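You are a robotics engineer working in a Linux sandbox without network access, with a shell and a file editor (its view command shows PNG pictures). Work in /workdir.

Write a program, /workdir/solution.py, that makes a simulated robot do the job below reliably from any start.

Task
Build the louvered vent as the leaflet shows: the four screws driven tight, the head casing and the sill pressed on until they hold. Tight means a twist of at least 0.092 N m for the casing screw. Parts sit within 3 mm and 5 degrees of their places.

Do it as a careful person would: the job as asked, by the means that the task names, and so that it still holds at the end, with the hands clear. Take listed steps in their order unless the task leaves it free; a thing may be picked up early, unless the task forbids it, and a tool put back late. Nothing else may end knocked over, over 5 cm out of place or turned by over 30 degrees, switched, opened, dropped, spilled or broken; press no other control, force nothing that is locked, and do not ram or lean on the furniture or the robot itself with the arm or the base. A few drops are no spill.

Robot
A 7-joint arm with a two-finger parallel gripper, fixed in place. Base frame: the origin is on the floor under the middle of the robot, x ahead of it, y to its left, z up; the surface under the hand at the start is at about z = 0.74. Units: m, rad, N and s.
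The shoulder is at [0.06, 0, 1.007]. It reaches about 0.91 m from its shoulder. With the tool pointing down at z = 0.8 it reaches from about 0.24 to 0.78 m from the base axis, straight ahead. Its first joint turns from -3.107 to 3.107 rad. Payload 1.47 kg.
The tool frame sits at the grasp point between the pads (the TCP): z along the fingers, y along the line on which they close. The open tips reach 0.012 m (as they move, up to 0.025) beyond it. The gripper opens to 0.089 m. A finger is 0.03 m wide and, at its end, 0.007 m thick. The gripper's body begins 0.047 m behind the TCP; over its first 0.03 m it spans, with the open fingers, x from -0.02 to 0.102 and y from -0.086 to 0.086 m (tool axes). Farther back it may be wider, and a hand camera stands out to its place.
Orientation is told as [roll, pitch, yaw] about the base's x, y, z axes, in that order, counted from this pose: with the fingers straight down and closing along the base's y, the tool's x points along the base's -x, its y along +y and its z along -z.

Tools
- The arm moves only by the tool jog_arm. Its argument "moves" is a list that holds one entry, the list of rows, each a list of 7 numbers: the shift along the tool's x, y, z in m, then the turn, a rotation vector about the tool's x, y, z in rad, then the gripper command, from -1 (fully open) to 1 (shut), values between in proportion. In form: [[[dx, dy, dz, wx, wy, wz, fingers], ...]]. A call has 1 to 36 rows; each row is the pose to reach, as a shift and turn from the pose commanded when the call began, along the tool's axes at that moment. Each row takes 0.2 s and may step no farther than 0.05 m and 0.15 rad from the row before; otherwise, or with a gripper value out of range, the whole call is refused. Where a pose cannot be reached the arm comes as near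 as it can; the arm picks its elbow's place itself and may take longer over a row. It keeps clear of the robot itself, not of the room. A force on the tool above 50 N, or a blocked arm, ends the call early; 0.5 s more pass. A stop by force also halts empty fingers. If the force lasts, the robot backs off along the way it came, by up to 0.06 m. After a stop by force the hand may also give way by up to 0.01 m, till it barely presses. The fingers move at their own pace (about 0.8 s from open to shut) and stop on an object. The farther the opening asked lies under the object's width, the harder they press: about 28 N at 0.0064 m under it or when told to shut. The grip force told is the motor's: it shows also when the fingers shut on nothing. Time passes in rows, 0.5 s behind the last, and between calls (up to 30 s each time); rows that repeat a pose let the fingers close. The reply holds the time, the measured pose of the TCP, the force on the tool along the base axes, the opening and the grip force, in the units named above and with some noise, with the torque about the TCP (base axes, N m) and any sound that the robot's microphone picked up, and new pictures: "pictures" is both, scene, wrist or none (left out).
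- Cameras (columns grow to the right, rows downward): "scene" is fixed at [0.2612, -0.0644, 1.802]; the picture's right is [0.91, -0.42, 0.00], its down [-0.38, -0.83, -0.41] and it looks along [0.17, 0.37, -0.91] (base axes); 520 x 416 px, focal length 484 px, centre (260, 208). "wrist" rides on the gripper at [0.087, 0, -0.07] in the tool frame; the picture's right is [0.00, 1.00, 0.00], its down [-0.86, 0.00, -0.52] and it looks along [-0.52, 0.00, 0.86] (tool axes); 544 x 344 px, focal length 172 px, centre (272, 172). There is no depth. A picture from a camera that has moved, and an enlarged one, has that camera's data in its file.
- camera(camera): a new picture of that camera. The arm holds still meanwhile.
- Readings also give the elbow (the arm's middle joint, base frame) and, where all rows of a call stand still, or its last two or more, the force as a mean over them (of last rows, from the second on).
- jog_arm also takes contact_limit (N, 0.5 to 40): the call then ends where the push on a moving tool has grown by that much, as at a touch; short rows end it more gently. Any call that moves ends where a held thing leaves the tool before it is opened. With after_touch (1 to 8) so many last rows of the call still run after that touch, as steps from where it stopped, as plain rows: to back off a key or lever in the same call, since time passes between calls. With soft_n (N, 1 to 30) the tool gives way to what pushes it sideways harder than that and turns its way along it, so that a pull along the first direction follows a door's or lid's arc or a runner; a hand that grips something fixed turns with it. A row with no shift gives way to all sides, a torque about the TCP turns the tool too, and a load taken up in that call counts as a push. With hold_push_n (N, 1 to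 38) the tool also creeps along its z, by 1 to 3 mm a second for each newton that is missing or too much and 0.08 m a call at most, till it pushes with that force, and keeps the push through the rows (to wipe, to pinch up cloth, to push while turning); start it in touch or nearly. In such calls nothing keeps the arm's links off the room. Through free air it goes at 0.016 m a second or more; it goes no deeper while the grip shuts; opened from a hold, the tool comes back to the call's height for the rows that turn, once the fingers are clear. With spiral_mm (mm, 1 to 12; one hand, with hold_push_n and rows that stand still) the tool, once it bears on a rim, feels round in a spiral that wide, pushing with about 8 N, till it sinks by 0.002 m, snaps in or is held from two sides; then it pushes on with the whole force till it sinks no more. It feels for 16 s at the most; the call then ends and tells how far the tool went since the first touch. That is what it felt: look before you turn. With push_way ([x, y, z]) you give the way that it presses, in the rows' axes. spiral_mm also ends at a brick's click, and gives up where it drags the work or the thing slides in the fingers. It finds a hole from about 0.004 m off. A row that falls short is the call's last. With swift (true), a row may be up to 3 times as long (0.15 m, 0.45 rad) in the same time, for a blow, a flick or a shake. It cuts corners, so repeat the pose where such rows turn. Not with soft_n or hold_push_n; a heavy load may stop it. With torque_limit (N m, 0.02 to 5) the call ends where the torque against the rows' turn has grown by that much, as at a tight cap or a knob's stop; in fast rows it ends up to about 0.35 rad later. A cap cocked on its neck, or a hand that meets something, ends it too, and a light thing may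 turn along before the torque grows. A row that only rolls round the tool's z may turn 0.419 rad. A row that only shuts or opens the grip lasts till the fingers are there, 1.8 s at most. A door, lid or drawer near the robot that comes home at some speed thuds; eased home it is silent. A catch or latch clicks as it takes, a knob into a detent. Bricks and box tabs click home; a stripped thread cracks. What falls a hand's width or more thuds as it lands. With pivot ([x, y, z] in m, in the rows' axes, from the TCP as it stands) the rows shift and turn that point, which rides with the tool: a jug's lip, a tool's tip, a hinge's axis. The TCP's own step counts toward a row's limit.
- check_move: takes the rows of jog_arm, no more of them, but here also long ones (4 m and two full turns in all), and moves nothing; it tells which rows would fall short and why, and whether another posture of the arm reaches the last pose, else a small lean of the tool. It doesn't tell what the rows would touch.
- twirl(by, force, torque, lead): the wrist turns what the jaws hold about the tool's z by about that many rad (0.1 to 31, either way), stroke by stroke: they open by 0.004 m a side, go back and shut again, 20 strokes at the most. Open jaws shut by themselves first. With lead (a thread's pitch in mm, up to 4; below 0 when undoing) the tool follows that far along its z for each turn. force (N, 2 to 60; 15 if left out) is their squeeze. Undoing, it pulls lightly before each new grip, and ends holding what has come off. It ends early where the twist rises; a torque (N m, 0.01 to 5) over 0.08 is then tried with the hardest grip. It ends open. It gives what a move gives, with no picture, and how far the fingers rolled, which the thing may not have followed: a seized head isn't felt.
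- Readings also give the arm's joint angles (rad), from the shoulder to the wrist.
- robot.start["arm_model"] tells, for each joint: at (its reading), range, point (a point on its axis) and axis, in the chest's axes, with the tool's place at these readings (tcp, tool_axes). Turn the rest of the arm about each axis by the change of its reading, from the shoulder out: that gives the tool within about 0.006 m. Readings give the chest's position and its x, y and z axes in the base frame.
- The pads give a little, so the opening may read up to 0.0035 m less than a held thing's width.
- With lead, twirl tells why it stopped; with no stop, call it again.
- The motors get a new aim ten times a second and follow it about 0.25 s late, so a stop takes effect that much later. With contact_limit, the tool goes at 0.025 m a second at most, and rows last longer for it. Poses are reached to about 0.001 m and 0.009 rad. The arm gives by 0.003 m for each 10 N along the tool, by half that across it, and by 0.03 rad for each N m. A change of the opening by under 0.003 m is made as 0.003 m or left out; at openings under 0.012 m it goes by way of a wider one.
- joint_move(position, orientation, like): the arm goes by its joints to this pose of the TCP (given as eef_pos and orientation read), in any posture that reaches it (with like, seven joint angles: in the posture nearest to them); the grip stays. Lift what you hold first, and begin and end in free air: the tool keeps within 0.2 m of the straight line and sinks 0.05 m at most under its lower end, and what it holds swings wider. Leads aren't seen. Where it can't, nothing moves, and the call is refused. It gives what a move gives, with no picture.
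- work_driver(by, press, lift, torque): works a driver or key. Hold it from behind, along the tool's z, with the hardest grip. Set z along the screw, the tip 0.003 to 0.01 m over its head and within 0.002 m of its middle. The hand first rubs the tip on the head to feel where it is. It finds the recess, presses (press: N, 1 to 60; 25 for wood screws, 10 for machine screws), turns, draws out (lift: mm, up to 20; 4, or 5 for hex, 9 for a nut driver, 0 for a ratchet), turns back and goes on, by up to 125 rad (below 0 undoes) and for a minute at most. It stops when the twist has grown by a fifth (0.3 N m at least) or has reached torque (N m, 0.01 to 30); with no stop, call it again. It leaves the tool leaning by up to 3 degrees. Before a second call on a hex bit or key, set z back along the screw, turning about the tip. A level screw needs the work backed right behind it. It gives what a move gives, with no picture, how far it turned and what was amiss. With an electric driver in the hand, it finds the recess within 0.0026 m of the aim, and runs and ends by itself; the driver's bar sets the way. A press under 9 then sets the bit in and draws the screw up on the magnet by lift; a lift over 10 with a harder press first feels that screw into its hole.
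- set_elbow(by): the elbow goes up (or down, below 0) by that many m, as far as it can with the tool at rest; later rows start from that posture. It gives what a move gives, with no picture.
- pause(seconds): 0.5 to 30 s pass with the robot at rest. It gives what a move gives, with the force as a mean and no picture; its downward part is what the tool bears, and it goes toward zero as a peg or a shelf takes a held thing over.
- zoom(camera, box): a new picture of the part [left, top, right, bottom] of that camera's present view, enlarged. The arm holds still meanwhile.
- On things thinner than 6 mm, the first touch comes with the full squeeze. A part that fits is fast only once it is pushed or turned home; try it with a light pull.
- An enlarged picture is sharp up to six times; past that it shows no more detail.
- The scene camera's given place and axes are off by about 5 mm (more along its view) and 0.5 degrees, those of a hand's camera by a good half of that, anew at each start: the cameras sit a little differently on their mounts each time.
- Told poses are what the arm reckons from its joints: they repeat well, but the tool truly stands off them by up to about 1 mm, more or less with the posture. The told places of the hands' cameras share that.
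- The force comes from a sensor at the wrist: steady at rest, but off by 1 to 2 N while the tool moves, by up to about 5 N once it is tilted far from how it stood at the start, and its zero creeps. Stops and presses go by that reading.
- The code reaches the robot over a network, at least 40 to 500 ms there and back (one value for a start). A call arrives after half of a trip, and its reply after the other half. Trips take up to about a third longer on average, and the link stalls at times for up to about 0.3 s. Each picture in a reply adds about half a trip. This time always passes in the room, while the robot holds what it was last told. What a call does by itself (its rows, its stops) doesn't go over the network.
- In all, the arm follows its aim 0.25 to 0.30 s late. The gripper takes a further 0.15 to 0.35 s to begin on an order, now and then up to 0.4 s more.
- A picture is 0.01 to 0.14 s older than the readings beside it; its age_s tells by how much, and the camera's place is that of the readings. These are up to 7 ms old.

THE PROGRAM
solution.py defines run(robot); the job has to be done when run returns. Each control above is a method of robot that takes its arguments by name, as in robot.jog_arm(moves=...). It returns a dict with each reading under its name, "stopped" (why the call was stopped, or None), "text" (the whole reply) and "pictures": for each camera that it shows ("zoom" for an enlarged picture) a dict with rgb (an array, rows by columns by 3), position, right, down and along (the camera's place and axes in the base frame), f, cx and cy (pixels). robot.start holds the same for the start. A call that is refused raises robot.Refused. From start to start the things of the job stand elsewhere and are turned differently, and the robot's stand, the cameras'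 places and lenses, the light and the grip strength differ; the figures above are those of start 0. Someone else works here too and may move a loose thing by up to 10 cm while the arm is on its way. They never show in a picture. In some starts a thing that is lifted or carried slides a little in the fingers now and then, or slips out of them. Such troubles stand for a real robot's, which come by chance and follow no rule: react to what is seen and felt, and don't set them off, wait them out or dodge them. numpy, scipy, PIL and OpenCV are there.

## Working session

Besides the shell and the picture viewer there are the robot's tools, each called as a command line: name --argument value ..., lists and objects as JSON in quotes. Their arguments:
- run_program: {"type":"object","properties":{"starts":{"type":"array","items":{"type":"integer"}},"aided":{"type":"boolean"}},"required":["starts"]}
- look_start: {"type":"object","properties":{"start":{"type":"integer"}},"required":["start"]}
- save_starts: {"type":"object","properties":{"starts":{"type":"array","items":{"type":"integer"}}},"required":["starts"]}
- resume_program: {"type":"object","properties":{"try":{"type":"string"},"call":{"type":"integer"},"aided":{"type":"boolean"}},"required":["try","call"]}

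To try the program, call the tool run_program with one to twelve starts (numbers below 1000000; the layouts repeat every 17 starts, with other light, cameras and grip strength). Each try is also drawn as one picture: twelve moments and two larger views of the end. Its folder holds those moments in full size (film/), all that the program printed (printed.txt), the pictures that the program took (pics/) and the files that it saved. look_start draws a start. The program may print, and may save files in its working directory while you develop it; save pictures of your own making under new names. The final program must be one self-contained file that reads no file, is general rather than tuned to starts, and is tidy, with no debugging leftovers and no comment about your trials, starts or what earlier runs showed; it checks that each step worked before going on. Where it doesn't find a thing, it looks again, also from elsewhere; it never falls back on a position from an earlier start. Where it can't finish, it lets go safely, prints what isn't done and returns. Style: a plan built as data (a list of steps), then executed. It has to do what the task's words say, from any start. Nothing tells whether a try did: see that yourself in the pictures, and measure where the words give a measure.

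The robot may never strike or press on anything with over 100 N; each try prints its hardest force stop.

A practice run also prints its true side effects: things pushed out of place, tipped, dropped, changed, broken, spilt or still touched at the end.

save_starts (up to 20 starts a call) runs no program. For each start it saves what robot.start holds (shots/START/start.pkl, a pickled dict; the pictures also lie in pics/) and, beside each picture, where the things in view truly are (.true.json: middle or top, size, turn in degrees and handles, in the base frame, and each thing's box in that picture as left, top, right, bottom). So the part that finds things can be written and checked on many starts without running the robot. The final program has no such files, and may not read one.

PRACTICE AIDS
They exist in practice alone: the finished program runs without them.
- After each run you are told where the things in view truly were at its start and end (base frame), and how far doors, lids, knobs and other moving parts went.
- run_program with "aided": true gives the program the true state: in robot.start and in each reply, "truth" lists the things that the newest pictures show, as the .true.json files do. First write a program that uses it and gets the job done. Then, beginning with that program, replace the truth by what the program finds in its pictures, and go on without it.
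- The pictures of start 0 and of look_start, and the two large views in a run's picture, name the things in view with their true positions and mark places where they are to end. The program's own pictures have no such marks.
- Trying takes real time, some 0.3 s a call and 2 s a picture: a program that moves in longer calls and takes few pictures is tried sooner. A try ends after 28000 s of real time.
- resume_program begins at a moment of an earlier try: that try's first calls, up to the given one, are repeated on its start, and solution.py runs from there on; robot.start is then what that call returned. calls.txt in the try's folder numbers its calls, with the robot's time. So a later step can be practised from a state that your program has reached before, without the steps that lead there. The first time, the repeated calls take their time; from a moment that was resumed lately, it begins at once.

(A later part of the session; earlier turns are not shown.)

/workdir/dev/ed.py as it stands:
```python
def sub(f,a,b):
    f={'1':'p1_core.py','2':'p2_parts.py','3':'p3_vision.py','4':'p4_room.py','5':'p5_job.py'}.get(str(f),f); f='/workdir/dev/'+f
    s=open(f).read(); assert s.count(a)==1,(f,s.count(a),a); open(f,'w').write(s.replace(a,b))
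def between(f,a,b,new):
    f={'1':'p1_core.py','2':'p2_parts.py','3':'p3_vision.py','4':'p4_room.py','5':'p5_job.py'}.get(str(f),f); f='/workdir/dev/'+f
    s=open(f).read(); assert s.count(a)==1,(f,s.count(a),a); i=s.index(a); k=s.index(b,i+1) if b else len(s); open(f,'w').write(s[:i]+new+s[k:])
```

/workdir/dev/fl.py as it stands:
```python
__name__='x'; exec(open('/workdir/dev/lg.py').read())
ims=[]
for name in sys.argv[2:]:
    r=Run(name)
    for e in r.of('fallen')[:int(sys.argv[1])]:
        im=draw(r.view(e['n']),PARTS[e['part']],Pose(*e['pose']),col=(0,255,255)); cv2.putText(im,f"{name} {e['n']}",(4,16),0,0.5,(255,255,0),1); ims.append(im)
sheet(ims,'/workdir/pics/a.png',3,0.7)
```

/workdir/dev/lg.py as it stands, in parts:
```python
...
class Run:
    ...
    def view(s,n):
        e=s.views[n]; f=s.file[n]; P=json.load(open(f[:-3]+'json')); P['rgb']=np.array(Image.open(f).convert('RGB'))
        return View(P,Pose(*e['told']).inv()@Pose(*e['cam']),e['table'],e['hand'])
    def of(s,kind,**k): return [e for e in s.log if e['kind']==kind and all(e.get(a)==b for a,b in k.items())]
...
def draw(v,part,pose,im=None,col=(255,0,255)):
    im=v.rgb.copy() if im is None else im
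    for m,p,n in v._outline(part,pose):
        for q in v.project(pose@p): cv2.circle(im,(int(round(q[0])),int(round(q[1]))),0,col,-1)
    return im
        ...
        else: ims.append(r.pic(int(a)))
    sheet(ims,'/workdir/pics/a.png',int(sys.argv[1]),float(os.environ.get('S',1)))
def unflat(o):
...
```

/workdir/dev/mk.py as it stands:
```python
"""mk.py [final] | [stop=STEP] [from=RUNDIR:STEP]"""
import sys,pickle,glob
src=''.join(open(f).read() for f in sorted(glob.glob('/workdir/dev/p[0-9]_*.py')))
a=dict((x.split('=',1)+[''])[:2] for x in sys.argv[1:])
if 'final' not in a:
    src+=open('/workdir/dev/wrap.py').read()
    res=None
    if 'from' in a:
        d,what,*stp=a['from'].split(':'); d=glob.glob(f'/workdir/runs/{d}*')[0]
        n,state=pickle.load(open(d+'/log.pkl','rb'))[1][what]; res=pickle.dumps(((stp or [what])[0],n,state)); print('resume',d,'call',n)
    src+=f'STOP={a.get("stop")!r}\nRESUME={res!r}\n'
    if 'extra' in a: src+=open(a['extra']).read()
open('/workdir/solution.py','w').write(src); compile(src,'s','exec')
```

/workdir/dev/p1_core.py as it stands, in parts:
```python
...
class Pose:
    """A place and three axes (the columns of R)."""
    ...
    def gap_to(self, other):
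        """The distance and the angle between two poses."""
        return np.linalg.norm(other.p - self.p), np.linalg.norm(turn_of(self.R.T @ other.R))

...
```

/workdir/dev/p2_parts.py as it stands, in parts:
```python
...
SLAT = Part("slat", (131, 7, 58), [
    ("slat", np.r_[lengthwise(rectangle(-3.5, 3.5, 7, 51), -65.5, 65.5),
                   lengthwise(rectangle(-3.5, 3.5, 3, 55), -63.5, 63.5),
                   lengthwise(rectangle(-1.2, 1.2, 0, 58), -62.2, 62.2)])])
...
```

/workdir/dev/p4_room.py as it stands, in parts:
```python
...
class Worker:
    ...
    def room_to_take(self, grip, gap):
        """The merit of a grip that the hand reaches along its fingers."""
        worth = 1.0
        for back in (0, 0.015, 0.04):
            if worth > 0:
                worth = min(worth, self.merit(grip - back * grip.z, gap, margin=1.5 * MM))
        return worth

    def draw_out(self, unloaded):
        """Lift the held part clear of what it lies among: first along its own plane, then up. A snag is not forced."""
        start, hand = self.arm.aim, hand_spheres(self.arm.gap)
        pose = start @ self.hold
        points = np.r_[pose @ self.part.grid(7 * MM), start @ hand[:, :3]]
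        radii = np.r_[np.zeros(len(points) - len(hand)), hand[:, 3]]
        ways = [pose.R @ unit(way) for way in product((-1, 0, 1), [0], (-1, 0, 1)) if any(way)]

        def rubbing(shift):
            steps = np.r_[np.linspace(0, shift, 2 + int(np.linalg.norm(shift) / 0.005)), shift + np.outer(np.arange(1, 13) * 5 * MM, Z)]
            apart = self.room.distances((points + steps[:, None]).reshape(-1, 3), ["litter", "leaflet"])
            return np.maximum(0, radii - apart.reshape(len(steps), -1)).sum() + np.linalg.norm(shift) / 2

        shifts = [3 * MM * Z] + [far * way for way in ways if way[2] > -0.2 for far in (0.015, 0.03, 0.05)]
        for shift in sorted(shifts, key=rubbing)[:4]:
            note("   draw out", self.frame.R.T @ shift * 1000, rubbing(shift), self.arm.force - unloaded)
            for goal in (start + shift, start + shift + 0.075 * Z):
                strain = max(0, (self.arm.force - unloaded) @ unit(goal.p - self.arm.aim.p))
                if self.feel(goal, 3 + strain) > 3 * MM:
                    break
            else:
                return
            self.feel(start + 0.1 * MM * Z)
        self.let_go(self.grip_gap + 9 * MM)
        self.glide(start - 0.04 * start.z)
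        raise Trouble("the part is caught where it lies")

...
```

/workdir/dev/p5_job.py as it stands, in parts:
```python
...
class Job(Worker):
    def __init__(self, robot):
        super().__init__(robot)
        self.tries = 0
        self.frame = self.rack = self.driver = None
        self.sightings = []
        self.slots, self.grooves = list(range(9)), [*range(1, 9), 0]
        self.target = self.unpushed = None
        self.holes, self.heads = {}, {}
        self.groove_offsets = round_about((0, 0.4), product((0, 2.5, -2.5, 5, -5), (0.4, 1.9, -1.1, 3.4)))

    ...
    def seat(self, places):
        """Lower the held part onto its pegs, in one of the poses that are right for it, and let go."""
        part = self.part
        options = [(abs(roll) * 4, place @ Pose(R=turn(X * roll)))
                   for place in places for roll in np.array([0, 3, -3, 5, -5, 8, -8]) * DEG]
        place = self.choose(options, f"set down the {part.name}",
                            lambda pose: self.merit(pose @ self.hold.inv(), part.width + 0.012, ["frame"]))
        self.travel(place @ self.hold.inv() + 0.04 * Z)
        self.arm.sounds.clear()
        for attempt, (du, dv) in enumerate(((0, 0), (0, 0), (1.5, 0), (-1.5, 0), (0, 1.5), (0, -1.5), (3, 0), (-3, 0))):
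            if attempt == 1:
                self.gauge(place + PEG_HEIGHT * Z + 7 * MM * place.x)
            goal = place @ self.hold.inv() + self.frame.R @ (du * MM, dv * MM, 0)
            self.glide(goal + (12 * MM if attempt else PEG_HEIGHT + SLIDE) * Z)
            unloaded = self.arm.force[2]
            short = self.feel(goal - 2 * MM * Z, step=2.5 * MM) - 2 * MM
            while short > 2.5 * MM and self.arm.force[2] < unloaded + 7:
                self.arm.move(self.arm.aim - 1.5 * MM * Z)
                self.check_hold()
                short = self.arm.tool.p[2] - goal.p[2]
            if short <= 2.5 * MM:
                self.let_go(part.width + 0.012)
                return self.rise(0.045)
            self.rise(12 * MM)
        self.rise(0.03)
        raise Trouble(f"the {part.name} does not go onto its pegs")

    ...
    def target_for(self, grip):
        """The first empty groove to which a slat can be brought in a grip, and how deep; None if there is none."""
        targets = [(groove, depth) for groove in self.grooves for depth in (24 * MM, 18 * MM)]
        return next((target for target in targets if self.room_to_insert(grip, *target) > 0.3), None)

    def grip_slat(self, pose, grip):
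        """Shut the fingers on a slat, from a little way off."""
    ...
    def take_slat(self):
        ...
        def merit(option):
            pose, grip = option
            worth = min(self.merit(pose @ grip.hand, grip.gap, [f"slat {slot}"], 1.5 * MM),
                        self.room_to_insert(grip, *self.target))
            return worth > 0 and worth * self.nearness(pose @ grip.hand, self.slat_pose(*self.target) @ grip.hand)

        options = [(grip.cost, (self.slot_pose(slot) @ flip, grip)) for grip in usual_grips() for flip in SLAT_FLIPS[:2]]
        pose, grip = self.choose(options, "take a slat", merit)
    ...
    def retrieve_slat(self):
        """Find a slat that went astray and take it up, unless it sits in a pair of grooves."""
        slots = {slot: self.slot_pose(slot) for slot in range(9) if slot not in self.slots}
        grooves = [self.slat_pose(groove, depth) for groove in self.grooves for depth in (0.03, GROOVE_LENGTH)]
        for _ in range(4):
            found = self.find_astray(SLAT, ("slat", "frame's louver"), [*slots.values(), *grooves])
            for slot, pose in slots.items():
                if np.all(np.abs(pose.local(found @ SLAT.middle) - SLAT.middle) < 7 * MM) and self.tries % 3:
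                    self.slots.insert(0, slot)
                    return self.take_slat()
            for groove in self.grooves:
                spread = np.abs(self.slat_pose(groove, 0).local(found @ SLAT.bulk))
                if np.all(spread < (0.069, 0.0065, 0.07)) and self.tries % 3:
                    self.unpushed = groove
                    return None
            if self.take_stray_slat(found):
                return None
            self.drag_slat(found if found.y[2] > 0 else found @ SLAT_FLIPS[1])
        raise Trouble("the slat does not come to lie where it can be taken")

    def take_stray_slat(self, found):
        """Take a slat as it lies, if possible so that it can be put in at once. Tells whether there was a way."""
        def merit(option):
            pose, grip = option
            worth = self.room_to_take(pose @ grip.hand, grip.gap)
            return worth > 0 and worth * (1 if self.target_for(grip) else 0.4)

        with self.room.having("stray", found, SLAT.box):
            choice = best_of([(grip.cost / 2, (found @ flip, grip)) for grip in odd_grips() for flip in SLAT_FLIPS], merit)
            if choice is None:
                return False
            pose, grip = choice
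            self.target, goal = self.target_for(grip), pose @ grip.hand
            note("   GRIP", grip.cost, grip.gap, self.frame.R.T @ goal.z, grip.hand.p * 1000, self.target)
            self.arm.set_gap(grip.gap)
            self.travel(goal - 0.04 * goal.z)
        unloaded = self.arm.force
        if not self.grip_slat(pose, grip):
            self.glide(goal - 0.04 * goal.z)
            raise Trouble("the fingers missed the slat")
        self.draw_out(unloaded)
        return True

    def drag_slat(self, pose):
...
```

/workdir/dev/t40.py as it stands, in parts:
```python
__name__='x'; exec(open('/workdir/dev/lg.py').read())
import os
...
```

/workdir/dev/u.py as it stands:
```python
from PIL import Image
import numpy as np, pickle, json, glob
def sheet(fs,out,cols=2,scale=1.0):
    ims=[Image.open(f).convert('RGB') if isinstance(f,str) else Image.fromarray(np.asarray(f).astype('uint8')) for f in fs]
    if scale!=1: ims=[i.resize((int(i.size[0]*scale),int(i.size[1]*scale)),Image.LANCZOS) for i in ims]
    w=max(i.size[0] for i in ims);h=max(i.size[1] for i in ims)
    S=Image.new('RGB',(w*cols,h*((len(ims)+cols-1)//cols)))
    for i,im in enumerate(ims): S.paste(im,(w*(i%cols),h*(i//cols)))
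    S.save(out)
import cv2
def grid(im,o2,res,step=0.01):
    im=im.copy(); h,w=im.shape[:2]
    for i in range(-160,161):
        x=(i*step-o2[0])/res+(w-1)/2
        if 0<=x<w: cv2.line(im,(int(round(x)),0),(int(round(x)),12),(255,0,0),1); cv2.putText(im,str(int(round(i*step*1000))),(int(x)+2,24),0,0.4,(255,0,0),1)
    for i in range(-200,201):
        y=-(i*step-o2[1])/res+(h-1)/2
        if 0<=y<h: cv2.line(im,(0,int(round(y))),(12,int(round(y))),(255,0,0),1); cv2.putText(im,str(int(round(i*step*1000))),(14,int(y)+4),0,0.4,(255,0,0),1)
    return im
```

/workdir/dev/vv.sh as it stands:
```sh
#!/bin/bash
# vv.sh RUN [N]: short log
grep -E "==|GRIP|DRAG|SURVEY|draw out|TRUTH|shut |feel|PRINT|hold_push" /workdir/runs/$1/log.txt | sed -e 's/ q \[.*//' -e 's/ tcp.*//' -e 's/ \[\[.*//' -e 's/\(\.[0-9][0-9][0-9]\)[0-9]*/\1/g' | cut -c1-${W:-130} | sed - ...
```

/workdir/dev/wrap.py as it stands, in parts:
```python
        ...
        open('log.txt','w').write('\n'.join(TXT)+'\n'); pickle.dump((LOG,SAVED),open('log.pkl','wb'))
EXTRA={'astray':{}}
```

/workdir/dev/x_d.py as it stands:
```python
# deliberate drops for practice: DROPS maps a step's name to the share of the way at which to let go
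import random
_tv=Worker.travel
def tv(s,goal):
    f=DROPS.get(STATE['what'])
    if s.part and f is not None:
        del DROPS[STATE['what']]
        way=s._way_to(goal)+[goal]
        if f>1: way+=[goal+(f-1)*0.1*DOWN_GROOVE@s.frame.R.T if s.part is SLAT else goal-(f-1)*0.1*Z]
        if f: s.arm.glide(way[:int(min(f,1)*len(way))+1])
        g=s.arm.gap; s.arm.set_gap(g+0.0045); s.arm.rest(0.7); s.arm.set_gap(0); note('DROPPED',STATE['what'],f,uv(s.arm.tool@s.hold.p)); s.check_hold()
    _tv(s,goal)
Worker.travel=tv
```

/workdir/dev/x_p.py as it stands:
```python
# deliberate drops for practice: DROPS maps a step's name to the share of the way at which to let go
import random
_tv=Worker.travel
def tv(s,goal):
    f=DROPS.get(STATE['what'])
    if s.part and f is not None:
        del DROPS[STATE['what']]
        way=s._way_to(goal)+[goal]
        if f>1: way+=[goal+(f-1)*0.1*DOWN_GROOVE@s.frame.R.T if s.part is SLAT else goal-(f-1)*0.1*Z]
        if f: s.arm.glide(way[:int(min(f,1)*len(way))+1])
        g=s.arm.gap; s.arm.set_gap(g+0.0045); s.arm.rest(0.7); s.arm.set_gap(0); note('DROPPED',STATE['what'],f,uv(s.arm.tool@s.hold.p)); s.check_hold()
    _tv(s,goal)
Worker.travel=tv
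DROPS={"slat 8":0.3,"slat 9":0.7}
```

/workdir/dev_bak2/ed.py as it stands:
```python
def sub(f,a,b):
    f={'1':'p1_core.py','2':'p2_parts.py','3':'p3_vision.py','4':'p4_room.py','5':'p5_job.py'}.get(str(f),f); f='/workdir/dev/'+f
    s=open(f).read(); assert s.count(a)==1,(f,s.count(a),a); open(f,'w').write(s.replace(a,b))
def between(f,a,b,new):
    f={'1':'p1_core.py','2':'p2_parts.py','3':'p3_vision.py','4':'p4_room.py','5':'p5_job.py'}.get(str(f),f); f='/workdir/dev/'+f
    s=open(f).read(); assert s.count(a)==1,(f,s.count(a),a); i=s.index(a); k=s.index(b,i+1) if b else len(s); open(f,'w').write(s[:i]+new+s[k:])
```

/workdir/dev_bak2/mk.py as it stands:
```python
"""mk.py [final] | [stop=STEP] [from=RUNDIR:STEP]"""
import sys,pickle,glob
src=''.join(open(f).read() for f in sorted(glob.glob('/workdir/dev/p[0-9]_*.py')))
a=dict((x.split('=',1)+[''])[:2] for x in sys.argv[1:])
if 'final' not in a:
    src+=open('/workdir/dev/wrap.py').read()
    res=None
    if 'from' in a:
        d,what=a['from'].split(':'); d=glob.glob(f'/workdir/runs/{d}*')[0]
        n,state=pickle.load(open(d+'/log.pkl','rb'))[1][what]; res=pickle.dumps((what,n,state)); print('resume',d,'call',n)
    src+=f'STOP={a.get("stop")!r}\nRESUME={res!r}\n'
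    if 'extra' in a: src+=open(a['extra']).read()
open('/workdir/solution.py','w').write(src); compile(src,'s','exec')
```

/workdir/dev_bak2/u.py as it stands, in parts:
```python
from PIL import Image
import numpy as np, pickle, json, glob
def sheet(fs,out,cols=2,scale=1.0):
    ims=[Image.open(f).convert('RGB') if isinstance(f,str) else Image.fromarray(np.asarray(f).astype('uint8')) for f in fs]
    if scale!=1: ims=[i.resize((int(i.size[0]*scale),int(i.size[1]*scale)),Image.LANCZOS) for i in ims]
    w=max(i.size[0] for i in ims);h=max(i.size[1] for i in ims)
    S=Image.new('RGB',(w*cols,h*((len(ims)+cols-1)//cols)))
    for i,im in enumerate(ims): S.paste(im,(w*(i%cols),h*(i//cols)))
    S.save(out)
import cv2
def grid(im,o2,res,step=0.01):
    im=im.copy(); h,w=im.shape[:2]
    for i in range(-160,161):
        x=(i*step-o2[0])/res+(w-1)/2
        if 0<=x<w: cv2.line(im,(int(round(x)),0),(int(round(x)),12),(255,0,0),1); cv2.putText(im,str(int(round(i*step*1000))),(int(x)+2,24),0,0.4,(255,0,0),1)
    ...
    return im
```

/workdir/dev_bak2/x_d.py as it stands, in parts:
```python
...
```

resume_program --try "046_start10" --call 273 --aided true

```text
start 10: the program ran to its end; ended at 1271 s after 257 calls; force stops 0; side effects: none; picture: runs/051_start10/film.png
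truly, at the start (base frame, m): louver slat middle [0.126, 0.479, 0.774], turned 45.0 degrees; louver slat middle [0.146, 0.499, 0.774], turned 45.0 degrees; louver slat middle [0.166, 0.519, 0.774], turned 45.0 degrees; louver slat middle [0.185, 0.539, 0.774], turned 45.0 degrees; louver slat middle [0.205, 0.559, 0.774], turned 45.0 degrees; louver slat middle [0.225, 0.578, 0.774], turned 45.0 degrees; louver slat middle [0.245, 0.598, 0.774], turned 45.0 degrees; louver slat middle [0.265, 0.618, 0.774], turned 45.0 degrees; louver slat middle [0.284, 0.638, 0.774], turned 45.0 degrees; side casing middle [0.333, 0.217, 0.746], turned -48.0 degrees; side casing middle [0.36, 0.293, 0.746], turned -39.0 degrees; head casing middle [0.551, 0.13, 0.755], turned -66.0 degrees; dark sill middle [0.629, 0.05, 0.753], turned -49.0 degrees; vent frame middle [0.463, 0.392, 0.769], turned -45.0 degrees
truly, at the end (base frame, m): louver slat middle [0.126, 0.479, 0.774], turned 45.0 degrees; louver slat middle [0.146, 0.499, 0.774], turned 45.0 degrees; louver slat middle [0.271, 0.36, 0.758], turned -135.0 degrees; louver slat middle [0.443, 0.413, 0.767], turned -45.0 degrees; louver slat middle [0.541, 0.313, 0.767], turned -45.0 degrees; louver slat middle [0.502, 0.353, 0.767], turned -45.0 degrees; louver slat middle [0.463, 0.393, 0.767], turned -45.0 degrees; louver slat middle [0.423, 0.432, 0.767], turned 135.0 degrees; louver slat middle [0.403, 0.452, 0.767], turned -45.0 degrees; side casing middle [0.333, 0.216, 0.746], turned -47.0 degrees; side casing middle [0.36, 0.293, 0.746], turned -39.0 degrees; head casing middle [0.551, 0.13, 0.755], turned -66.0 degrees; dark sill middle [0.629, 0.05, 0.753], turned -49.0 degrees; casing screw middle [0.609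, 0.256, 0.743], turned 42.0 degrees; vent frame middle [0.463, 0.392, 0.769], turned -45.0 degrees; vent leaflet middle [0.599, 0.65, 0.873], turned -50.0 degrees
[316] slat 7: the slat slipped out of the fingers
[348] slat 7: the part is caught where it lies
[379] slat 7: the part is caught where it lies
[411] slat 7: the part is caught where it lies
[443] slat 7: the part is caught where it lies
[475] slat 7: the part is caught where it lies
[507] slat 7: the part is caught where it lies
[529] slat 7: the slat slipped out of the fingers
[530] Not done: slat 7 and the steps after it
```

```bash
cd /workdir/dev && ./vv.sh 051_start10 1,60; cat x_d.py > x_p.py; echo 'DROPS={"slat 8":0.3,"slat 9":0.7}' >> x_p.py; python3 mk.py extra=x_p.py "from=048_start11:@439:slat 7" "stop=measure the frame once more"
```

```text
[273] == slat 6 t None
[286]    SURVEY slat 0.582 0.831 [-37.3  -8.5  54.7]
[286]    GRIP 0.1 0.016 [-0.8 -0.1 -0.6] [ 4.7  0.  58.8] (3, 0.018)
(-0.3) [290]    shut slat True 6.8 tool z [-80.  -9. -59.]
[291]    TRUTH shut slat d(tool) [ 0.   0.3 -0.6] tilt 57 exp 58 dyaw -22 gap 6.8
[291]    draw out [21.9 12.9 16. ] 0.030 [0.2 0.  0. ]
(27.3) (0.4) [293]    draw out [ 22.7 -10.1  16.8] 0.030 [ 0.5 -0.1 -0.1]
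(-0.3) (-0.8) [297]    TRUTH refit slat d(tool) [-0.1  0.5 -0.4] tilt 45 exp 45 dyaw -0 gap 6.8
(-0.1) (5.7) [305] == slat 7 t 684.6
(0.3) [310]    shut slat True 7.1 tool z [-34.  -0. -94.]
[311]    TRUTH shut slat d(tool) [ 0.8 -0.3 -0.3] tilt 0 exp 0 dyaw -0 gap 7.1
[316] PRINT slat 7: the slat slipped out of the fingers
[331]    SURVEY slat 0.505 0.887 [91.6 -6.  33. ]
[331]    GRIP 0.794 0.067 [ 0.5 -0.6 -0.7] [60.2 21.4 29. ] None
(0.1) [335]    shut slat True 58.1 tool z [ 48. -55. -69.]
[336]    TRUTH shut slat d(tool) [ 1.5 -1.   0.8] tilt 83 exp 97 dyaw 16 gap 58.1
[336]    draw out [ 22.8 -38.7  22. ] 0.405 [-0.9  1.2  2.6]
(-0.4) (60.4) (6.4) [339]    draw out [ 13.7 -23.2  13.2] 0.463 [0.  0.4 0.7]
(17.4) (4.1) [341]    draw out [  6.8 -11.6   6.6] 0.522 [0.2 1.8 1.8]
(6.0) (0.4) [343]    draw out [0. 0. 3.] 0.577 [-0.4  0.1  1.3]
(1.0) (70.5) (2.1) [348] PRINT slat 7: the part is caught where it lies
[361]    SURVEY slat 0.505 0.941 [92.2 -6.7 33.3]
[361]    GRIP 0.794 0.067 [ 0.5 -0.6 -0.7] [60.2 21.4 29. ] None
(0.3) [365]    shut slat True 58.1 tool z [ 48. -55. -68.]
[366]    TRUTH shut slat d(tool) [ 0.9 -0.6 -1.2] tilt 83 exp 97 dyaw 18 gap 58.1
[366]    draw out [ 22.9 -38.6  22.1] 0.464 [-1.1 -0.5  2.5]
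(0.8) (57.9) (0.6) [369]    draw out [ 13.7 -23.2  13.2] 0.502 [-2.1 -0.4  2.4]
(29.1) (0.7) [371]    draw out [  6.9 -11.6   6.6] 0.545 [-0.6 -0.3  1.8]
(0.2) (66.4) (1.1) [374]    draw out [0. 0. 3.] 0.571 [0.  0.4 0.8]
(0.4) (70.2) (1.4) resume /workdir/runs/048_start11 call 439
```

resume_program --try "048_start11" --call 439 --aided true

```text
start 11: the program ran to its end; ended at 1387 s after 151 calls; force stops 0; side effects: none; picture: runs/052_start11/film.png
truly, at the start (base frame, m): louver slat middle [0.161, 0.373, 0.774], turned 45.0 degrees; louver slat middle [0.181, 0.393, 0.774], turned 45.0 degrees; louver slat middle [0.201, 0.413, 0.774], turned 45.0 degrees; louver slat middle [0.221, 0.433, 0.774], turned 45.0 degrees; louver slat middle [0.24, 0.453, 0.774], turned 45.0 degrees; louver slat middle [0.26, 0.472, 0.774], turned 45.0 degrees; louver slat middle [0.28, 0.492, 0.774], turned 45.0 degrees; louver slat middle [0.3, 0.512, 0.774], turned 45.0 degrees; louver slat middle [0.32, 0.532, 0.774], turned 45.0 degrees; side casing middle [0.321, 0.152, 0.746], turned -50.0 degrees; side casing middle [0.369, 0.213, 0.746], turned -45.0 degrees; head casing middle [0.598, 0.023, 0.755], turned -43.0 degrees; dark sill middle [0.669, -0.022, 0.753], turned -31.0 degrees; vent frame middle [0.499, 0.286, 0.769], turned -45.0 degrees
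truly, at the end (base frame, m): louver slat middle [0.161, 0.373, 0.774], turned 45.0 degrees; louver slat middle [0.182, 0.392, 0.774], turned 45.0 degrees; louver slat middle [0.527, 0.254, 0.776], turned 124.0 degrees; louver slat middle [0.577, 0.206, 0.767], turned 135.0 degrees; louver slat middle [0.478, 0.305, 0.767], turned -45.0 degrees; louver slat middle [0.498, 0.286, 0.767], turned 135.0 degrees; louver slat middle [0.538, 0.246, 0.767], turned -45.0 degrees; louver slat middle [0.459, 0.326, 0.767], turned 135.0 degrees; louver slat middle [0.439, 0.345, 0.767], turned -45.0 degrees; side casing middle [0.321, 0.152, 0.746], turned -50.0 degrees; side casing middle [0.369, 0.213, 0.746], turned -45.0 degrees; head casing middle [0.598, 0.023, 0.755], turned -43.0 degrees; dark sill middle [0.669, -0.022, 0.753], turned -31.0 degrees; casing screw middle [0.526, 0.089, 0.743], turned 165.0 degrees; casing screw middle [0.635, 0.151, 0.743], turned -102.0 degrees; vent frame middle [0.499, 0.286, 0.769], turned -45.0 degrees
[460] slat 7: the fingers missed the slat
[482] slat 7: the fingers missed the slat
[503] slat 7: the fingers missed the slat
[525] slat 7: the fingers missed the slat
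[528] slat 7: the arm was stopped on its way: fell short
[549] slat 7: the fingers missed the slat
[570] slat 7: the fingers missed the slat
[589] slat 7: the arm was stopped on its way: fell short
[590] Not done: slat 7 and the steps after it
```

```bash
cd /workdir/dev && ./vv.sh 052_start11 1,22; grep FOLLOW /workdir/runs/052_start11/log.txt | cut -c1-170; python3 - <<'E'
__name__='x'; exec(open('/workdir/dev/lg.py').read())
ims=[]
for name,k in (('051_start10',1),('052_start11',0)):
    r=Run(name); e=r.of('fallen')[k]; ns=sorted(r.views); i=ns.index(e['n'])
    ims+=[draw(r.view(n),SLAT,Pose(*e['pose']),col=(0,255,255)) for n in ns[i-2:i+1]]
sheet(ims,'/workdir/pics/a.png',3,0.8)
E
```

```text
[439] == slat 7 t None
[454]    SURVEY slat 0.467 0.591 [38.5 -5.1 31.5]
[454]    GRIP 0.92 0.026 [-0.6 -0.1 -0.8] [-58.2   5.   64.6] (7, 0.024)
(-0.4) [459]    shut slat False 26.4 tool z [-65. -13. -75.]
[460] PRINT slat 7: the fingers missed the slat
[476]    SURVEY slat 0.482 0.564 [37.9 -4.5 34.4]
[476]    GRIP 0.87 0.036 [-0.5 -0.3 -0.8] [49.3 -8.2 55.8] (0, 0.018)
(0.8) [481]    shut slat False 35.2 tool z [-47. -33. -82.]
[482] PRINT slat 7: the fingers missed the slat
[497]    SURVEY slat 0.502 0.794 [39.  -5.3 34.8]
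[497]    GRIP 0.87 0.036 [-0.4 -0.3 -0.8] [49.3 -8.2 55.8] (0, 0.018)
(-0.1) [502]    shut slat False 36.0 tool z [-45. -34. -83.]
[503] PRINT slat 7: the fingers missed the slat
[519]    SURVEY slat 0.504 0.735 [39.8 -6.6 35.1]
[519]    GRIP 0.87 0.036 [-0.4 -0.3 -0.8] [49.3 -8.2 55.8] (0, 0.018)
(-0.5) [524]    shut slat False 36.0 tool z [-43. -37. -82.]
[525] PRINT slat 7: the fingers missed the slat
[528] PRINT slat 7: the arm was stopped on its way: fell short
[528]    FOLLOW fell short q [144.  19. -40. 219. -93. 119. 178.] want [ 119.   -1.    0.  247. -125.  110.  236.] off (np.float64(0.0532338535183174), np.float64(0.43719
[589]    FOLLOW fell short q [  32.   90.   -1.  108.   18.  170. -100.] want [ 31.  91.   0. 104.  18. 174. -99.] off (np.float64(0.008778592699868696), np.float64(0.011
```

View /workdir/pics/a.png

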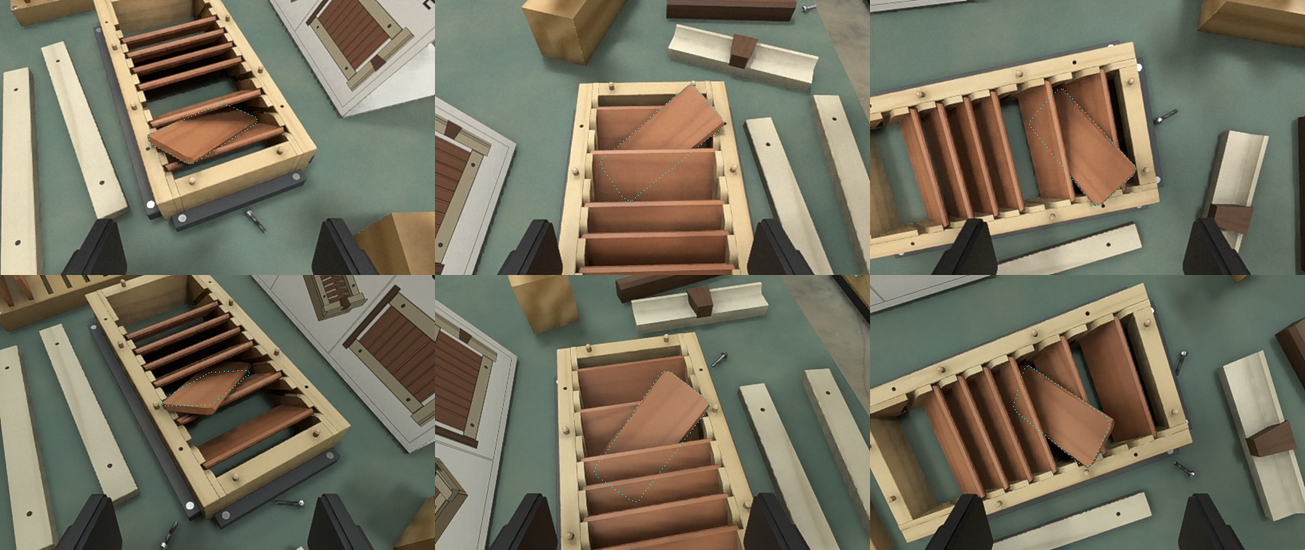

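```bash
cd /workdir/dev && cat > e_.py <<'E'
from ed import *
sub(4,"for far in (0.015, 0.03, 0.05)]","for far in (0.02, 0.045, 0.075, 0.11)]")
sub(4,"2 + int(np.linalg.norm(shift) / 0.005)","2 + int(np.linalg.norm(shift) / 0.006)")
sub(5,'''            pose, grip = option
            worth = self.room_to_take(pose @ grip.hand, grip.gap)
            return worth > 0 and worth * (1 if self.target_for(grip) else 0.4)
''','''            pose, grip = option
            if any(np.all(np.less((pose @ grip.hand).gap_to(tried), (0.015, 0.3))) for tried in self.tried):
                return 0
            worth = self.room_to_take(pose @ grip.hand, grip.gap)
            return worth > 0 and worth * (1 if self.target_for(grip) else 0.4)
''')
sub(5,'''        unloaded = self.arm.force
        if not self.grip_slat(pose, grip):''','''        unloaded = self.arm.force
        self.tried.append(goal)
        if not self.grip_slat(pose, grip):''')
sub(5,'''        self.draw_out(unloaded)
''','''        self.draw_out(unloaded)
        self.tried.clear()
''')
sub(5,'''            if self.take_stray_slat(found):
                return None
''','''            if len(self.tried) < 2 and self.take_stray_slat(found):
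                return None
            self.tried.clear()
''')
sub(5,"        self.sightings = []\n        self.slots","        self.sightings, self.tried = [], []\n        self.slots")
sub('wrap.py',"EXTRA={'astray':{}}","EXTRA={'astray':{},'tried':[]}")
E
python3 e_.py; python3 mk.py
```

```text
(no output)
```

run_program --starts '[1,2,5,7,8,9]' --aided true

```text
start 1: the program ran to its end; ended at 930 s after 454 calls; force stops 0; side effects: none; picture: runs/053_start1/film.png
truly, at the start (base frame, m): louver slat middle [0.055, 0.55, 0.774], turned 45.0 degrees; louver slat middle [0.075, 0.57, 0.774], turned 45.0 degrees; louver slat middle [0.095, 0.59, 0.774], turned 45.0 degrees; louver slat middle [0.115, 0.61, 0.774], turned 45.0 degrees; louver slat middle [0.134, 0.629, 0.774], turned 45.0 degrees; louver slat middle [0.154, 0.649, 0.774], turned 45.0 degrees; louver slat middle [0.174, 0.669, 0.774], turned 45.0 degrees; louver slat middle [0.194, 0.689, 0.774], turned 45.0 degrees; louver slat middle [0.214, 0.708, 0.774], turned 45.0 degrees; side casing middle [0.229, 0.303, 0.746], turned -43.0 degrees; side casing middle [0.344, 0.324, 0.746], turned 136.0 degrees; head casing middle [0.478, 0.186, 0.755], turned -44.0 degrees; dark sill middle [0.77, 0.156, 0.753], turned -14.0 degrees; casing screw middle [0.53, 0.166, 0.743], turned -175.0 degrees; casing screw middle [0.351, 0.155, 0.743], turned -99.0 degrees; casing screw middle [0.598, -0.016, 0.743], turned -64.0 degrees
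truly, at the end (base frame, m): louver slat middle [0.131, 0.625, 0.769], turned 17.0 degrees; louver slat middle [0.472, 0.385, 0.767], turned -45.0 degrees; louver slat middle [0.452, 0.404, 0.767], turned -45.0 degrees; louver slat middle [0.432, 0.425, 0.767], turned -45.0 degrees; louver slat middle [0.412, 0.444, 0.767], turned -45.0 degrees; louver slat middle [0.392, 0.464, 0.767], turned -45.0 degrees; louver slat middle [0.373, 0.484, 0.767], turned -45.0 degrees; louver slat middle [0.353, 0.503, 0.767], turned -45.0 degrees; louver slat middle [0.332, 0.523, 0.767], turned -45.0 degrees; side casing middle [0.229, 0.303, 0.746], turned -43.0 degrees; side casing middle [0.344, 0.324, 0.746], turned 136.0 degrees; head casing middle [0.478, 0.186, 0.755], turned -44.0 degrees; dark sill middle [0.77, 0.156, 0.753], turned -14.0 degrees; vent frame middle [0.392, 0.463, 0.769], turned -45.0 degrees; vent leaflet middle [0.505, 0.734, 0.873], turned -50.0 degrees
truly, parts that move: way bar (green end pushed in: it drives in; red: o slides from -5 (shut) to 5 (open) mm: 5 at the start, 5 to 5 on the way, 5 at the end; electric cross screwdriver shaft turns from 0 (shut) to 360 (open) degrees: -0 at the start, -0 to -0 on the way, -0 at the end
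[212] slat 9: the slat slipped out of the fingers
[258] slat 9: the fingers missed the slat
[279] slat 9: the fingers missed the slat
[327] slat 9: the slat cannot be put in as it is held
[356] slat 9: the fingers missed the slat
[377] slat 9: the fingers missed the slat
[424] slat 9: the slat cannot be put in as it is held
[452] slat 9: the fingers missed the slat
[453] Not done: slat 9 and the steps after it

start 2: the program ran to its end; ended at 999 s after 618 calls; force stops 0; side effects: none; picture: runs/053_start2/film.png
truly, at the start (base frame, m): louver slat middle [0.197, 0.479, 0.774], turned 45.0 degrees; louver slat middle [0.216, 0.499, 0.774], turned 45.0 degrees; louver slat middle [0.236, 0.519, 0.774], turned 45.0 degrees; louver slat middle [0.256, 0.539, 0.774], turned 45.0 degrees; louver slat middle [0.276, 0.559, 0.774], turned 45.0 degrees; louver slat middle [0.296, 0.578, 0.774], turned 45.0 degrees; louver slat middle [0.315, 0.598, 0.774], turned 45.0 degrees; louver slat middle [0.335, 0.618, 0.774], turned 45.0 degrees; louver slat middle [0.355, 0.638, 0.774], turned 45.0 degrees; side casing middle [0.376, 0.235, 0.746], turned -45.0 degrees; side casing middle [0.365, 0.328, 0.746], turned -50.0 degrees; head casing middle [0.704, 0.172, 0.755], turned -45.0 degrees; dark sill middle [0.744, 0.078, 0.753], turned -50.0 degrees; casing screw middle [0.625, 0.033, 0.743], turned 158.0 degrees; casing screw middle [0.878, 0.094, 0.743], turned 100.0 degrees; vent frame middle [0.534, 0.392, 0.769], turned -45.0 degrees
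truly, at the end (base frame, m): louver slat middle [0.455, 0.472, 0.767], turned -45.0 degrees; louver slat middle [0.613, 0.314, 0.767], turned -45.0 degrees; louver slat middle [0.594, 0.334, 0.767], turned -45.0 degrees; louver slat middle [0.574, 0.354, 0.767], turned -45.0 degrees; louver slat middle [0.554, 0.374, 0.767], turned -45.0 degrees; louver slat middle [0.534, 0.393, 0.767], turned -45.0 degrees; louver slat middle [0.515, 0.413, 0.767], turned -45.0 degrees; louver slat middle [0.495, 0.433, 0.767], turned -45.0 degrees; louver slat middle [0.474, 0.452, 0.767], turned -45.0 degrees; side casing middle [0.587, 0.445, 0.796], turned 135.0 degrees; side casing middle [0.482, 0.34, 0.796], turned 135.0 degrees; head casing middle [0.704, 0.172, 0.755], turned -45.0 degrees; dark sill middle [0.744, 0.078, 0.753], turned -50.0 degrees; electric cross screwdriver middle [0.852, 0.286, 0.899], turned -24.0 degrees; way bar (green end pushed in: it drives in; red: o middle [0.85, 0.281, 0.848], slid to 0.005 (shut -0.005, open 0.005); cross screwdriver middle [0.929, 0.252, 0.841], turned -24.0 degrees
truly, parts that move: way bar (green end pushed in: it drives in; red: o slides from -5 (shut) to 5 (open) mm: 5 at the start, 5 to 5 on the way, 5 at the end
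[543] stand screw 4: the screw does not come to lie where it can be taken
[589] drive screw 1: no way to take the driver
[593] drive screw 1: no way to take the driver
[597] drive screw 1: no way to take the driver
[601] drive screw 1: no way to take the driver
[605] drive screw 1: no way to take the driver
[609] drive screw 1: no way to take the driver
[613] drive screw 1: no way to take the driver
[617] drive screw 1: no way to take the driver
[618] Not done: drive screw 1 and the steps after it

start 5: the program ran to its end; ended at 1043 s after 715 calls; force stops 0; side effects: none; picture: runs/053_start5/film.png
truly, at the start (base frame, m): louver slat middle [0.161, 0.444, 0.774], turned 45.0 degrees; louver slat middle [0.181, 0.464, 0.774], turned 45.0 degrees; louver slat middle [0.201, 0.484, 0.774], turned 45.0 degrees; louver slat middle [0.221, 0.503, 0.774], turned 45.0 degrees; louver slat middle [0.24, 0.523, 0.774], turned 45.0 degrees; louver slat middle [0.26, 0.543, 0.774], turned 45.0 degrees; louver slat middle [0.28, 0.563, 0.774], turned 45.0 degrees; louver slat middle [0.3, 0.583, 0.774], turned 45.0 degrees; louver slat middle [0.32, 0.602, 0.774], turned 45.0 degrees; side casing middle [0.328, 0.215, 0.746], turned -47.0 degrees; side casing middle [0.345, 0.295, 0.746], turned -48.0 degrees; head casing middle [0.591, 0.105, 0.755], turned -45.0 degrees; dark sill middle [0.695, 0.054, 0.753], turned -45.0 degrees; casing screw middle [0.683, -0.151, 0.743], turned 60.0 degrees; vent frame middle [0.499, 0.357, 0.769], turned -45.0 degrees; vent leaflet middle [0.619, 0.549, 0.873], turned -41.0 degrees
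truly, at the end (base frame, m): louver slat middle [0.419, 0.437, 0.767], turned -45.0 degrees; louver slat middle [0.578, 0.279, 0.767], turned -45.0 degrees; louver slat middle [0.558, 0.299, 0.767], turned -45.0 degrees; louver slat middle [0.538, 0.318, 0.767], turned -45.0 degrees; louver slat middle [0.518, 0.339, 0.767], turned -45.0 degrees; louver slat middle [0.499, 0.358, 0.767], turned -45.0 degrees; louver slat middle [0.479, 0.378, 0.767], turned -45.0 degrees; louver slat middle [0.459, 0.397, 0.767], turned -45.0 degrees; louver slat middle [0.439, 0.418, 0.767], turned -45.0 degrees; side casing middle [0.446, 0.306, 0.796], turned -45.0 degrees; side casing middle [0.551, 0.41, 0.796], turned 135.0 degrees; head casing middle [0.615, 0.241, 0.805], turned -45.0 degrees; dark sill middle [0.388, 0.468, 0.804], turned -45.0 degrees; casing screw middle [0.372, 0.38, 0.793], turned 36.0 degrees; casing screw middle [0.521, 0.231, 0.793], turned -25.0 degrees; casing screw middle [0.625, 0.336, 0.793], turned -75.0 degrees
truly, parts that move: way bar (green end pushed in: it drives in; red: o slides from -5 (shut) to 5 (open) mm: 5 at the start, 5 to 5 on the way, 5 at the end
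[344] stand screw 2: the fingers missed the screw
[622] set the sill on: the sill does not go onto its pegs
[715] The vent is built.

start 7: the program ran to its end; ended at 489 s after 298 calls; force stops 0; side effects: none; picture: runs/053_start7/film.png
truly, at the start (base frame, m): louver slat middle [0.126, 0.409, 0.774], turned 45.0 degrees; louver slat middle [0.146, 0.428, 0.774], turned 45.0 degrees; louver slat middle [0.166, 0.448, 0.774], turned 45.0 degrees; louver slat middle [0.185, 0.468, 0.774], turned 45.0 degrees; louver slat middle [0.205, 0.488, 0.774], turned 45.0 degrees; louver slat middle [0.225, 0.508, 0.774], turned 45.0 degrees; louver slat middle [0.245, 0.527, 0.774], turned 45.0 degrees; louver slat middle [0.265, 0.547, 0.774], turned 45.0 degrees; louver slat middle [0.284, 0.567, 0.774], turned 45.0 degrees; side casing middle [0.306, 0.164, 0.746], turned -45.0 degrees; side casing middle [0.34, 0.254, 0.746], turned -48.0 degrees; head casing middle [0.555, 0.053, 0.755], turned -45.0 degrees; dark sill middle [0.654, 0.06, 0.753], turned -47.0 degrees; vent frame middle [0.463, 0.322, 0.769], turned -45.0 degrees; electric cross screwdriver middle [0.773, 0.228, 0.899], turned -35.0 degrees; vent leaflet middle [0.588, 0.598, 0.873], turned -42.0 degrees
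truly, at the end (base frame, m): louver slat middle [0.383, 0.401, 0.767], turned 135.0 degrees; louver slat middle [0.541, 0.243, 0.767], turned 135.0 degrees; louver slat middle [0.522, 0.263, 0.767], turned -45.0 degrees; louver slat middle [0.502, 0.282, 0.767], turned -45.0 degrees; louver slat middle [0.482, 0.302, 0.767], turned -45.0 degrees; louver slat middle [0.462, 0.321, 0.767], turned -45.0 degrees; louver slat middle [0.443, 0.342, 0.767], turned -45.0 degrees; louver slat middle [0.423, 0.361, 0.767], turned -45.0 degrees; louver slat middle [0.403, 0.382, 0.767], turned -45.0 degrees; side casing middle [0.306, 0.164, 0.746], turned -45.0 degrees; side casing middle [0.515, 0.374, 0.796], turned 135.0 degrees; head casing middle [0.555, 0.053, 0.755], turned -45.0 degrees; dark sill middle [0.654, 0.06, 0.753], turned -47.0 degrees; casing screw middle [0.765, -0.02, 0.743], turned 21.0 degrees; casing screw middle [0.483, 0.128, 0.743], turned -41.0 degrees; casing screw middle [0.474, 0.055, 0.743], turned -121.0 degrees
truly, parts that move: way bar (green end pushed in: it drives in; red: o slides from -5 (shut) to 5 (open) mm: 5 at the start, 5 to 5 on the way, 5 at the end
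[251] near side casing: no way to take the side casing
[258] near side casing: no way to take the side casing
[264] near side casing: no way to take the side casing
[271] near side casing: no way to take the side casing
[277] near side casing: no way to take the side casing
[284] near side casing: no way to take the side casing
[290] near side casing: no way to take the side casing
[297] near side casing: no way to take the side casing
[298] Not done: near side casing and the steps after it

start 8: the program ran to its end; ended at 987 s after 588 calls; force stops 0; side effects: none; picture: runs/053_start8/film.png
truly, at the start (base frame, m): louver slat middle [0.428, 0.45, 0.774], turned 0.0 degrees; louver slat middle [0.456, 0.45, 0.774], turned 0.0 degrees; louver slat middle [0.484, 0.45, 0.774], turned 0.0 degrees; louver slat middle [0.512, 0.45, 0.774], turned 0.0 degrees; louver slat middle [0.54, 0.45, 0.774], turned 0.0 degrees; louver slat middle [0.568, 0.45, 0.774], turned 0.0 degrees; louver slat middle [0.596, 0.45, 0.774], turned 0.0 degrees; louver slat middle [0.624, 0.45, 0.774], turned 0.0 degrees; louver slat middle [0.652, 0.45, 0.774], turned 0.0 degrees; side casing middle [0.366, 0.27, 0.746], turned 92.0 degrees; side casing middle [0.45, 0.17, 0.746], turned -99.0 degrees; head casing middle [0.515, -0.089, 0.755], turned -100.0 degrees; dark sill middle [0.381, -0.256, 0.753], turned 11.0 degrees; casing screw middle [0.461, -0.223, 0.743], turned 162.0 degrees; casing screw middle [0.411, -0.003, 0.743], turned 147.0 degrees; vent frame middle [0.605, 0.15, 0.769], turned -90.0 degrees
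truly, at the end (base frame, m): louver slat middle [0.605, 0.262, 0.767], turned -90.0 degrees; louver slat middle [0.606, 0.038, 0.767], turned -90.0 degrees; louver slat middle [0.606, 0.066, 0.767], turned -90.0 degrees; louver slat middle [0.606, 0.094, 0.767], turned -90.0 degrees; louver slat middle [0.606, 0.122, 0.767], turned -90.0 degrees; louver slat middle [0.605, 0.15, 0.767], turned -90.0 degrees; louver slat middle [0.605, 0.178, 0.767], turned -90.0 degrees; louver slat middle [0.606, 0.206, 0.767], turned -90.0 degrees; louver slat middle [0.606, 0.234, 0.767], turned -90.0 degrees; side casing middle [0.532, 0.15, 0.796], turned -90.0 degrees; side casing middle [0.68, 0.149, 0.796], turned -90.0 degrees; head casing middle [0.606, -0.016, 0.805], turned -90.0 degrees; dark sill middle [0.606, 0.305, 0.804], turned 90.0 degrees; casing screw middle [0.68, 0.044, 0.793], turned -137.0 degrees; casing screw middle [0.68, 0.254, 0.793], turned 58.0 degrees; casing screw middle [0.532, 0.044, 0.793], turned -46.0 degrees
truly, parts that move: way bar (green end pushed in: it drives in; red: o slides from -5 (shut) to 5 (open) mm: 5 at the start, 5 to 5 on the way, 5 at the end; electric cross screwdriver shaft turns from 0 (shut) to 360 (open) degrees: -3699.8 at the start, -7524.1 to -3699.8 on the way, -7524.1 at the end
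[588] The vent is built.

start 9: the program ran to its end; ended at 1220 s after 678 calls; force stops 0; side effects: none; picture: runs/053_start9/film.png
truly, at the start (base frame, m): louver slat middle [0.378, 0.15, 0.774], turned 0.0 degrees; louver slat middle [0.406, 0.15, 0.774], turned 0.0 degrees; louver slat middle [0.434, 0.15, 0.774], turned 0.0 degrees; louver slat middle [0.462, 0.15, 0.774], turned 0.0 degrees; louver slat middle [0.49, 0.15, 0.774], turned 0.0 degrees; louver slat middle [0.518, 0.15, 0.774], turned 0.0 degrees; louver slat middle [0.546, 0.15, 0.774], turned 0.0 degrees; louver slat middle [0.574, 0.15, 0.774], turned 0.0 degrees; louver slat middle [0.602, 0.15, 0.774], turned 0.0 degrees; side casing middle [0.346, -0.115, 0.746], turned -91.0 degrees; side casing middle [0.409, -0.129, 0.746], turned -87.0 degrees; head casing middle [0.43, -0.404, 0.755], turned -90.0 degrees; dark sill middle [0.402, -0.501, 0.753], turned 92.0 degrees; casing screw middle [0.521, -0.606, 0.743], turned -66.0 degrees
truly, at the end (base frame, m): louver slat middle [0.555, -0.038, 0.767], turned 90.0 degrees; louver slat middle [0.555, -0.262, 0.767], turned 90.0 degrees; louver slat middle [0.555, -0.234, 0.767], turned 90.0 degrees; louver slat middle [0.556, -0.206, 0.767], turned -90.0 degrees; louver slat middle [0.555, -0.178, 0.767], turned -90.0 degrees; louver slat middle [0.556, -0.15, 0.767], turned -90.0 degrees; louver slat middle [0.556, -0.122, 0.767], turned -90.0 degrees; louver slat middle [0.555, -0.094, 0.767], turned -90.0 degrees; louver slat middle [0.556, -0.066, 0.767], turned -90.0 degrees; side casing middle [0.482, -0.15, 0.796], turned -90.0 degrees; side casing middle [0.63, -0.15, 0.796], turned 90.0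 degrees; head casing middle [0.556, -0.315, 0.805], turned -90.0 degrees; dark sill middle [0.556, 0.006, 0.804], turned 90.0 degrees; casing screw middle [0.482, -0.255, 0.793], turned -83.0 degrees; casing screw middle [0.482, -0.045, 0.793], turned 109.0 degrees; casing screw middle [0.63, -0.255, 0.793], turned -165.0 degrees
truly, parts that move: way bar (green end pushed in: it drives in; red: o slides from -5 (shut) to 5 (open) mm: 5 at the start, 5 to 5 on the way, 5 at the end; electric cross screwdriver shaft turns from 0 (shut) to 360 (open) degrees: -0 at the start, -0 to -0 on the way, -0 at the end
[397] stand screw 3: the screw is no longer where it was
[678] The vent is built.
```

```bash
cd /workdir/dev && ./vv.sh 053_start1 1,200 | sed -n '/== slat 9/,$p' | head -36; python3 fl.py 9 053_start1
```

```text
(-0.7) (5.5) [205] == slat 9 t 348.8
(0.1) [210]    shut slat True 7.0 tool z [-17.  -0. -98.]
[211]    TRUTH shut slat d(tool) [-2.   0.  -0.2] tilt 0 exp 0 dyaw -0 gap 7.0
[212] PRINT slat 9: the slat slipped out of the fingers
[227]    SURVEY slat 1.398 0.828 [-300.9 -140.6   30.1]
[227]    GRIP 0.325 0.067 [ 0. -0. -1.] [ 0. 18. 29.] None
(-0.2) [231]    shut slat True 58.1 tool z [   1.   -2. -100.]
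[232]    TRUTH shut slat d(tool) [ 0.5 -0.4  0.3] tilt 90 exp 91 dyaw -32 gap 58.1
[232]    draw out [0. 0. 3.] 0.001 [ 0.1 -0.8  2.4]
(0.9) (-0.2) [236]    TRUTH refit slat d(tool) [-0.2  0.1  0.4] tilt 89 exp 90 dyaw 29 gap 58.1
(6.4) [251]    SURVEY slat 1.068 0.856 [-299.8  -64.4   29.4]
(1.3) [257]    shut slat False 15.6 tool z [-34.  -0. -94.]
[258] PRINT slat 9: the fingers missed the slat
[272]    SURVEY slat 1.116 0.836 [-300.   -67.5   29.7]
(1.3) [278]    shut slat False 16.0 tool z [-34.   0. -94.]
[279] PRINT slat 9: the fingers missed the slat
[292]    SURVEY slat 1.113 0.869 [-300.1  -67.8   29.8]
[292]    GRIP 0.325 0.067 [ 0.  0. -1.] [ 0. 18. 29.] None
(-0.4) [297]    shut slat True 58.1 tool z [   1.    0. -100.]
[298]    TRUTH shut slat d(tool) [ 0.3  0.4 -0.1] tilt 90 exp 90 dyaw -2 gap 58.1
[298]    draw out [0. 0. 3.] 0.001 [ 0.1 -0.1  0.2]
(-0.5) (-0.2) [302]    TRUTH refit slat d(tool) [ 0.1 -0.3  0.9] tilt 90 exp 90 dyaw 28 gap 58.1
(5.5) [319]    SURVEY slat 1.047 0.858 [-299.3  -63.7   29.7]
[319]    GRIP 0.325 0.067 [ 0. -0. -1.] [ 0. 18. 29.] None
(-0.5) [324]    shut slat True 58.1 tool z [   2.   -0. -100.]
[325]    TRUTH shut slat d(tool) [0.2 0.1 0.3] tilt 90 exp 90 dyaw 4 gap 58.1
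[325]    draw out [0. 0. 3.] 0.001 [0.1 1.6 2.5]
(1.0) (0.4) [327] PRINT slat 9: the slat cannot be put in as it is held
[331]    TRUTH refit slat d(tool) [-0.7  0.   0.6] tilt 90 exp 90 dyaw -8 gap 58.1
(5.8) [349]    SURVEY slat 1.073 0.859 [-298.6  -64.3   29.1]
(1.4) [355]    shut slat False 16.0 tool z [-34.  -0. -94.]
[356] PRINT slat 9: the fingers missed the slat
[370]    SURVEY slat 1.072 0.947 [-298.6  -65.    29.6]
(1.2) [376]    shut slat False 15.6 tool z [-35.   0. -94.]
[377] PRINT slat 9: the fingers missed the slat
[391]    SURVEY slat 1.088 0.949 [-298.5  -67.5   29.6]
```

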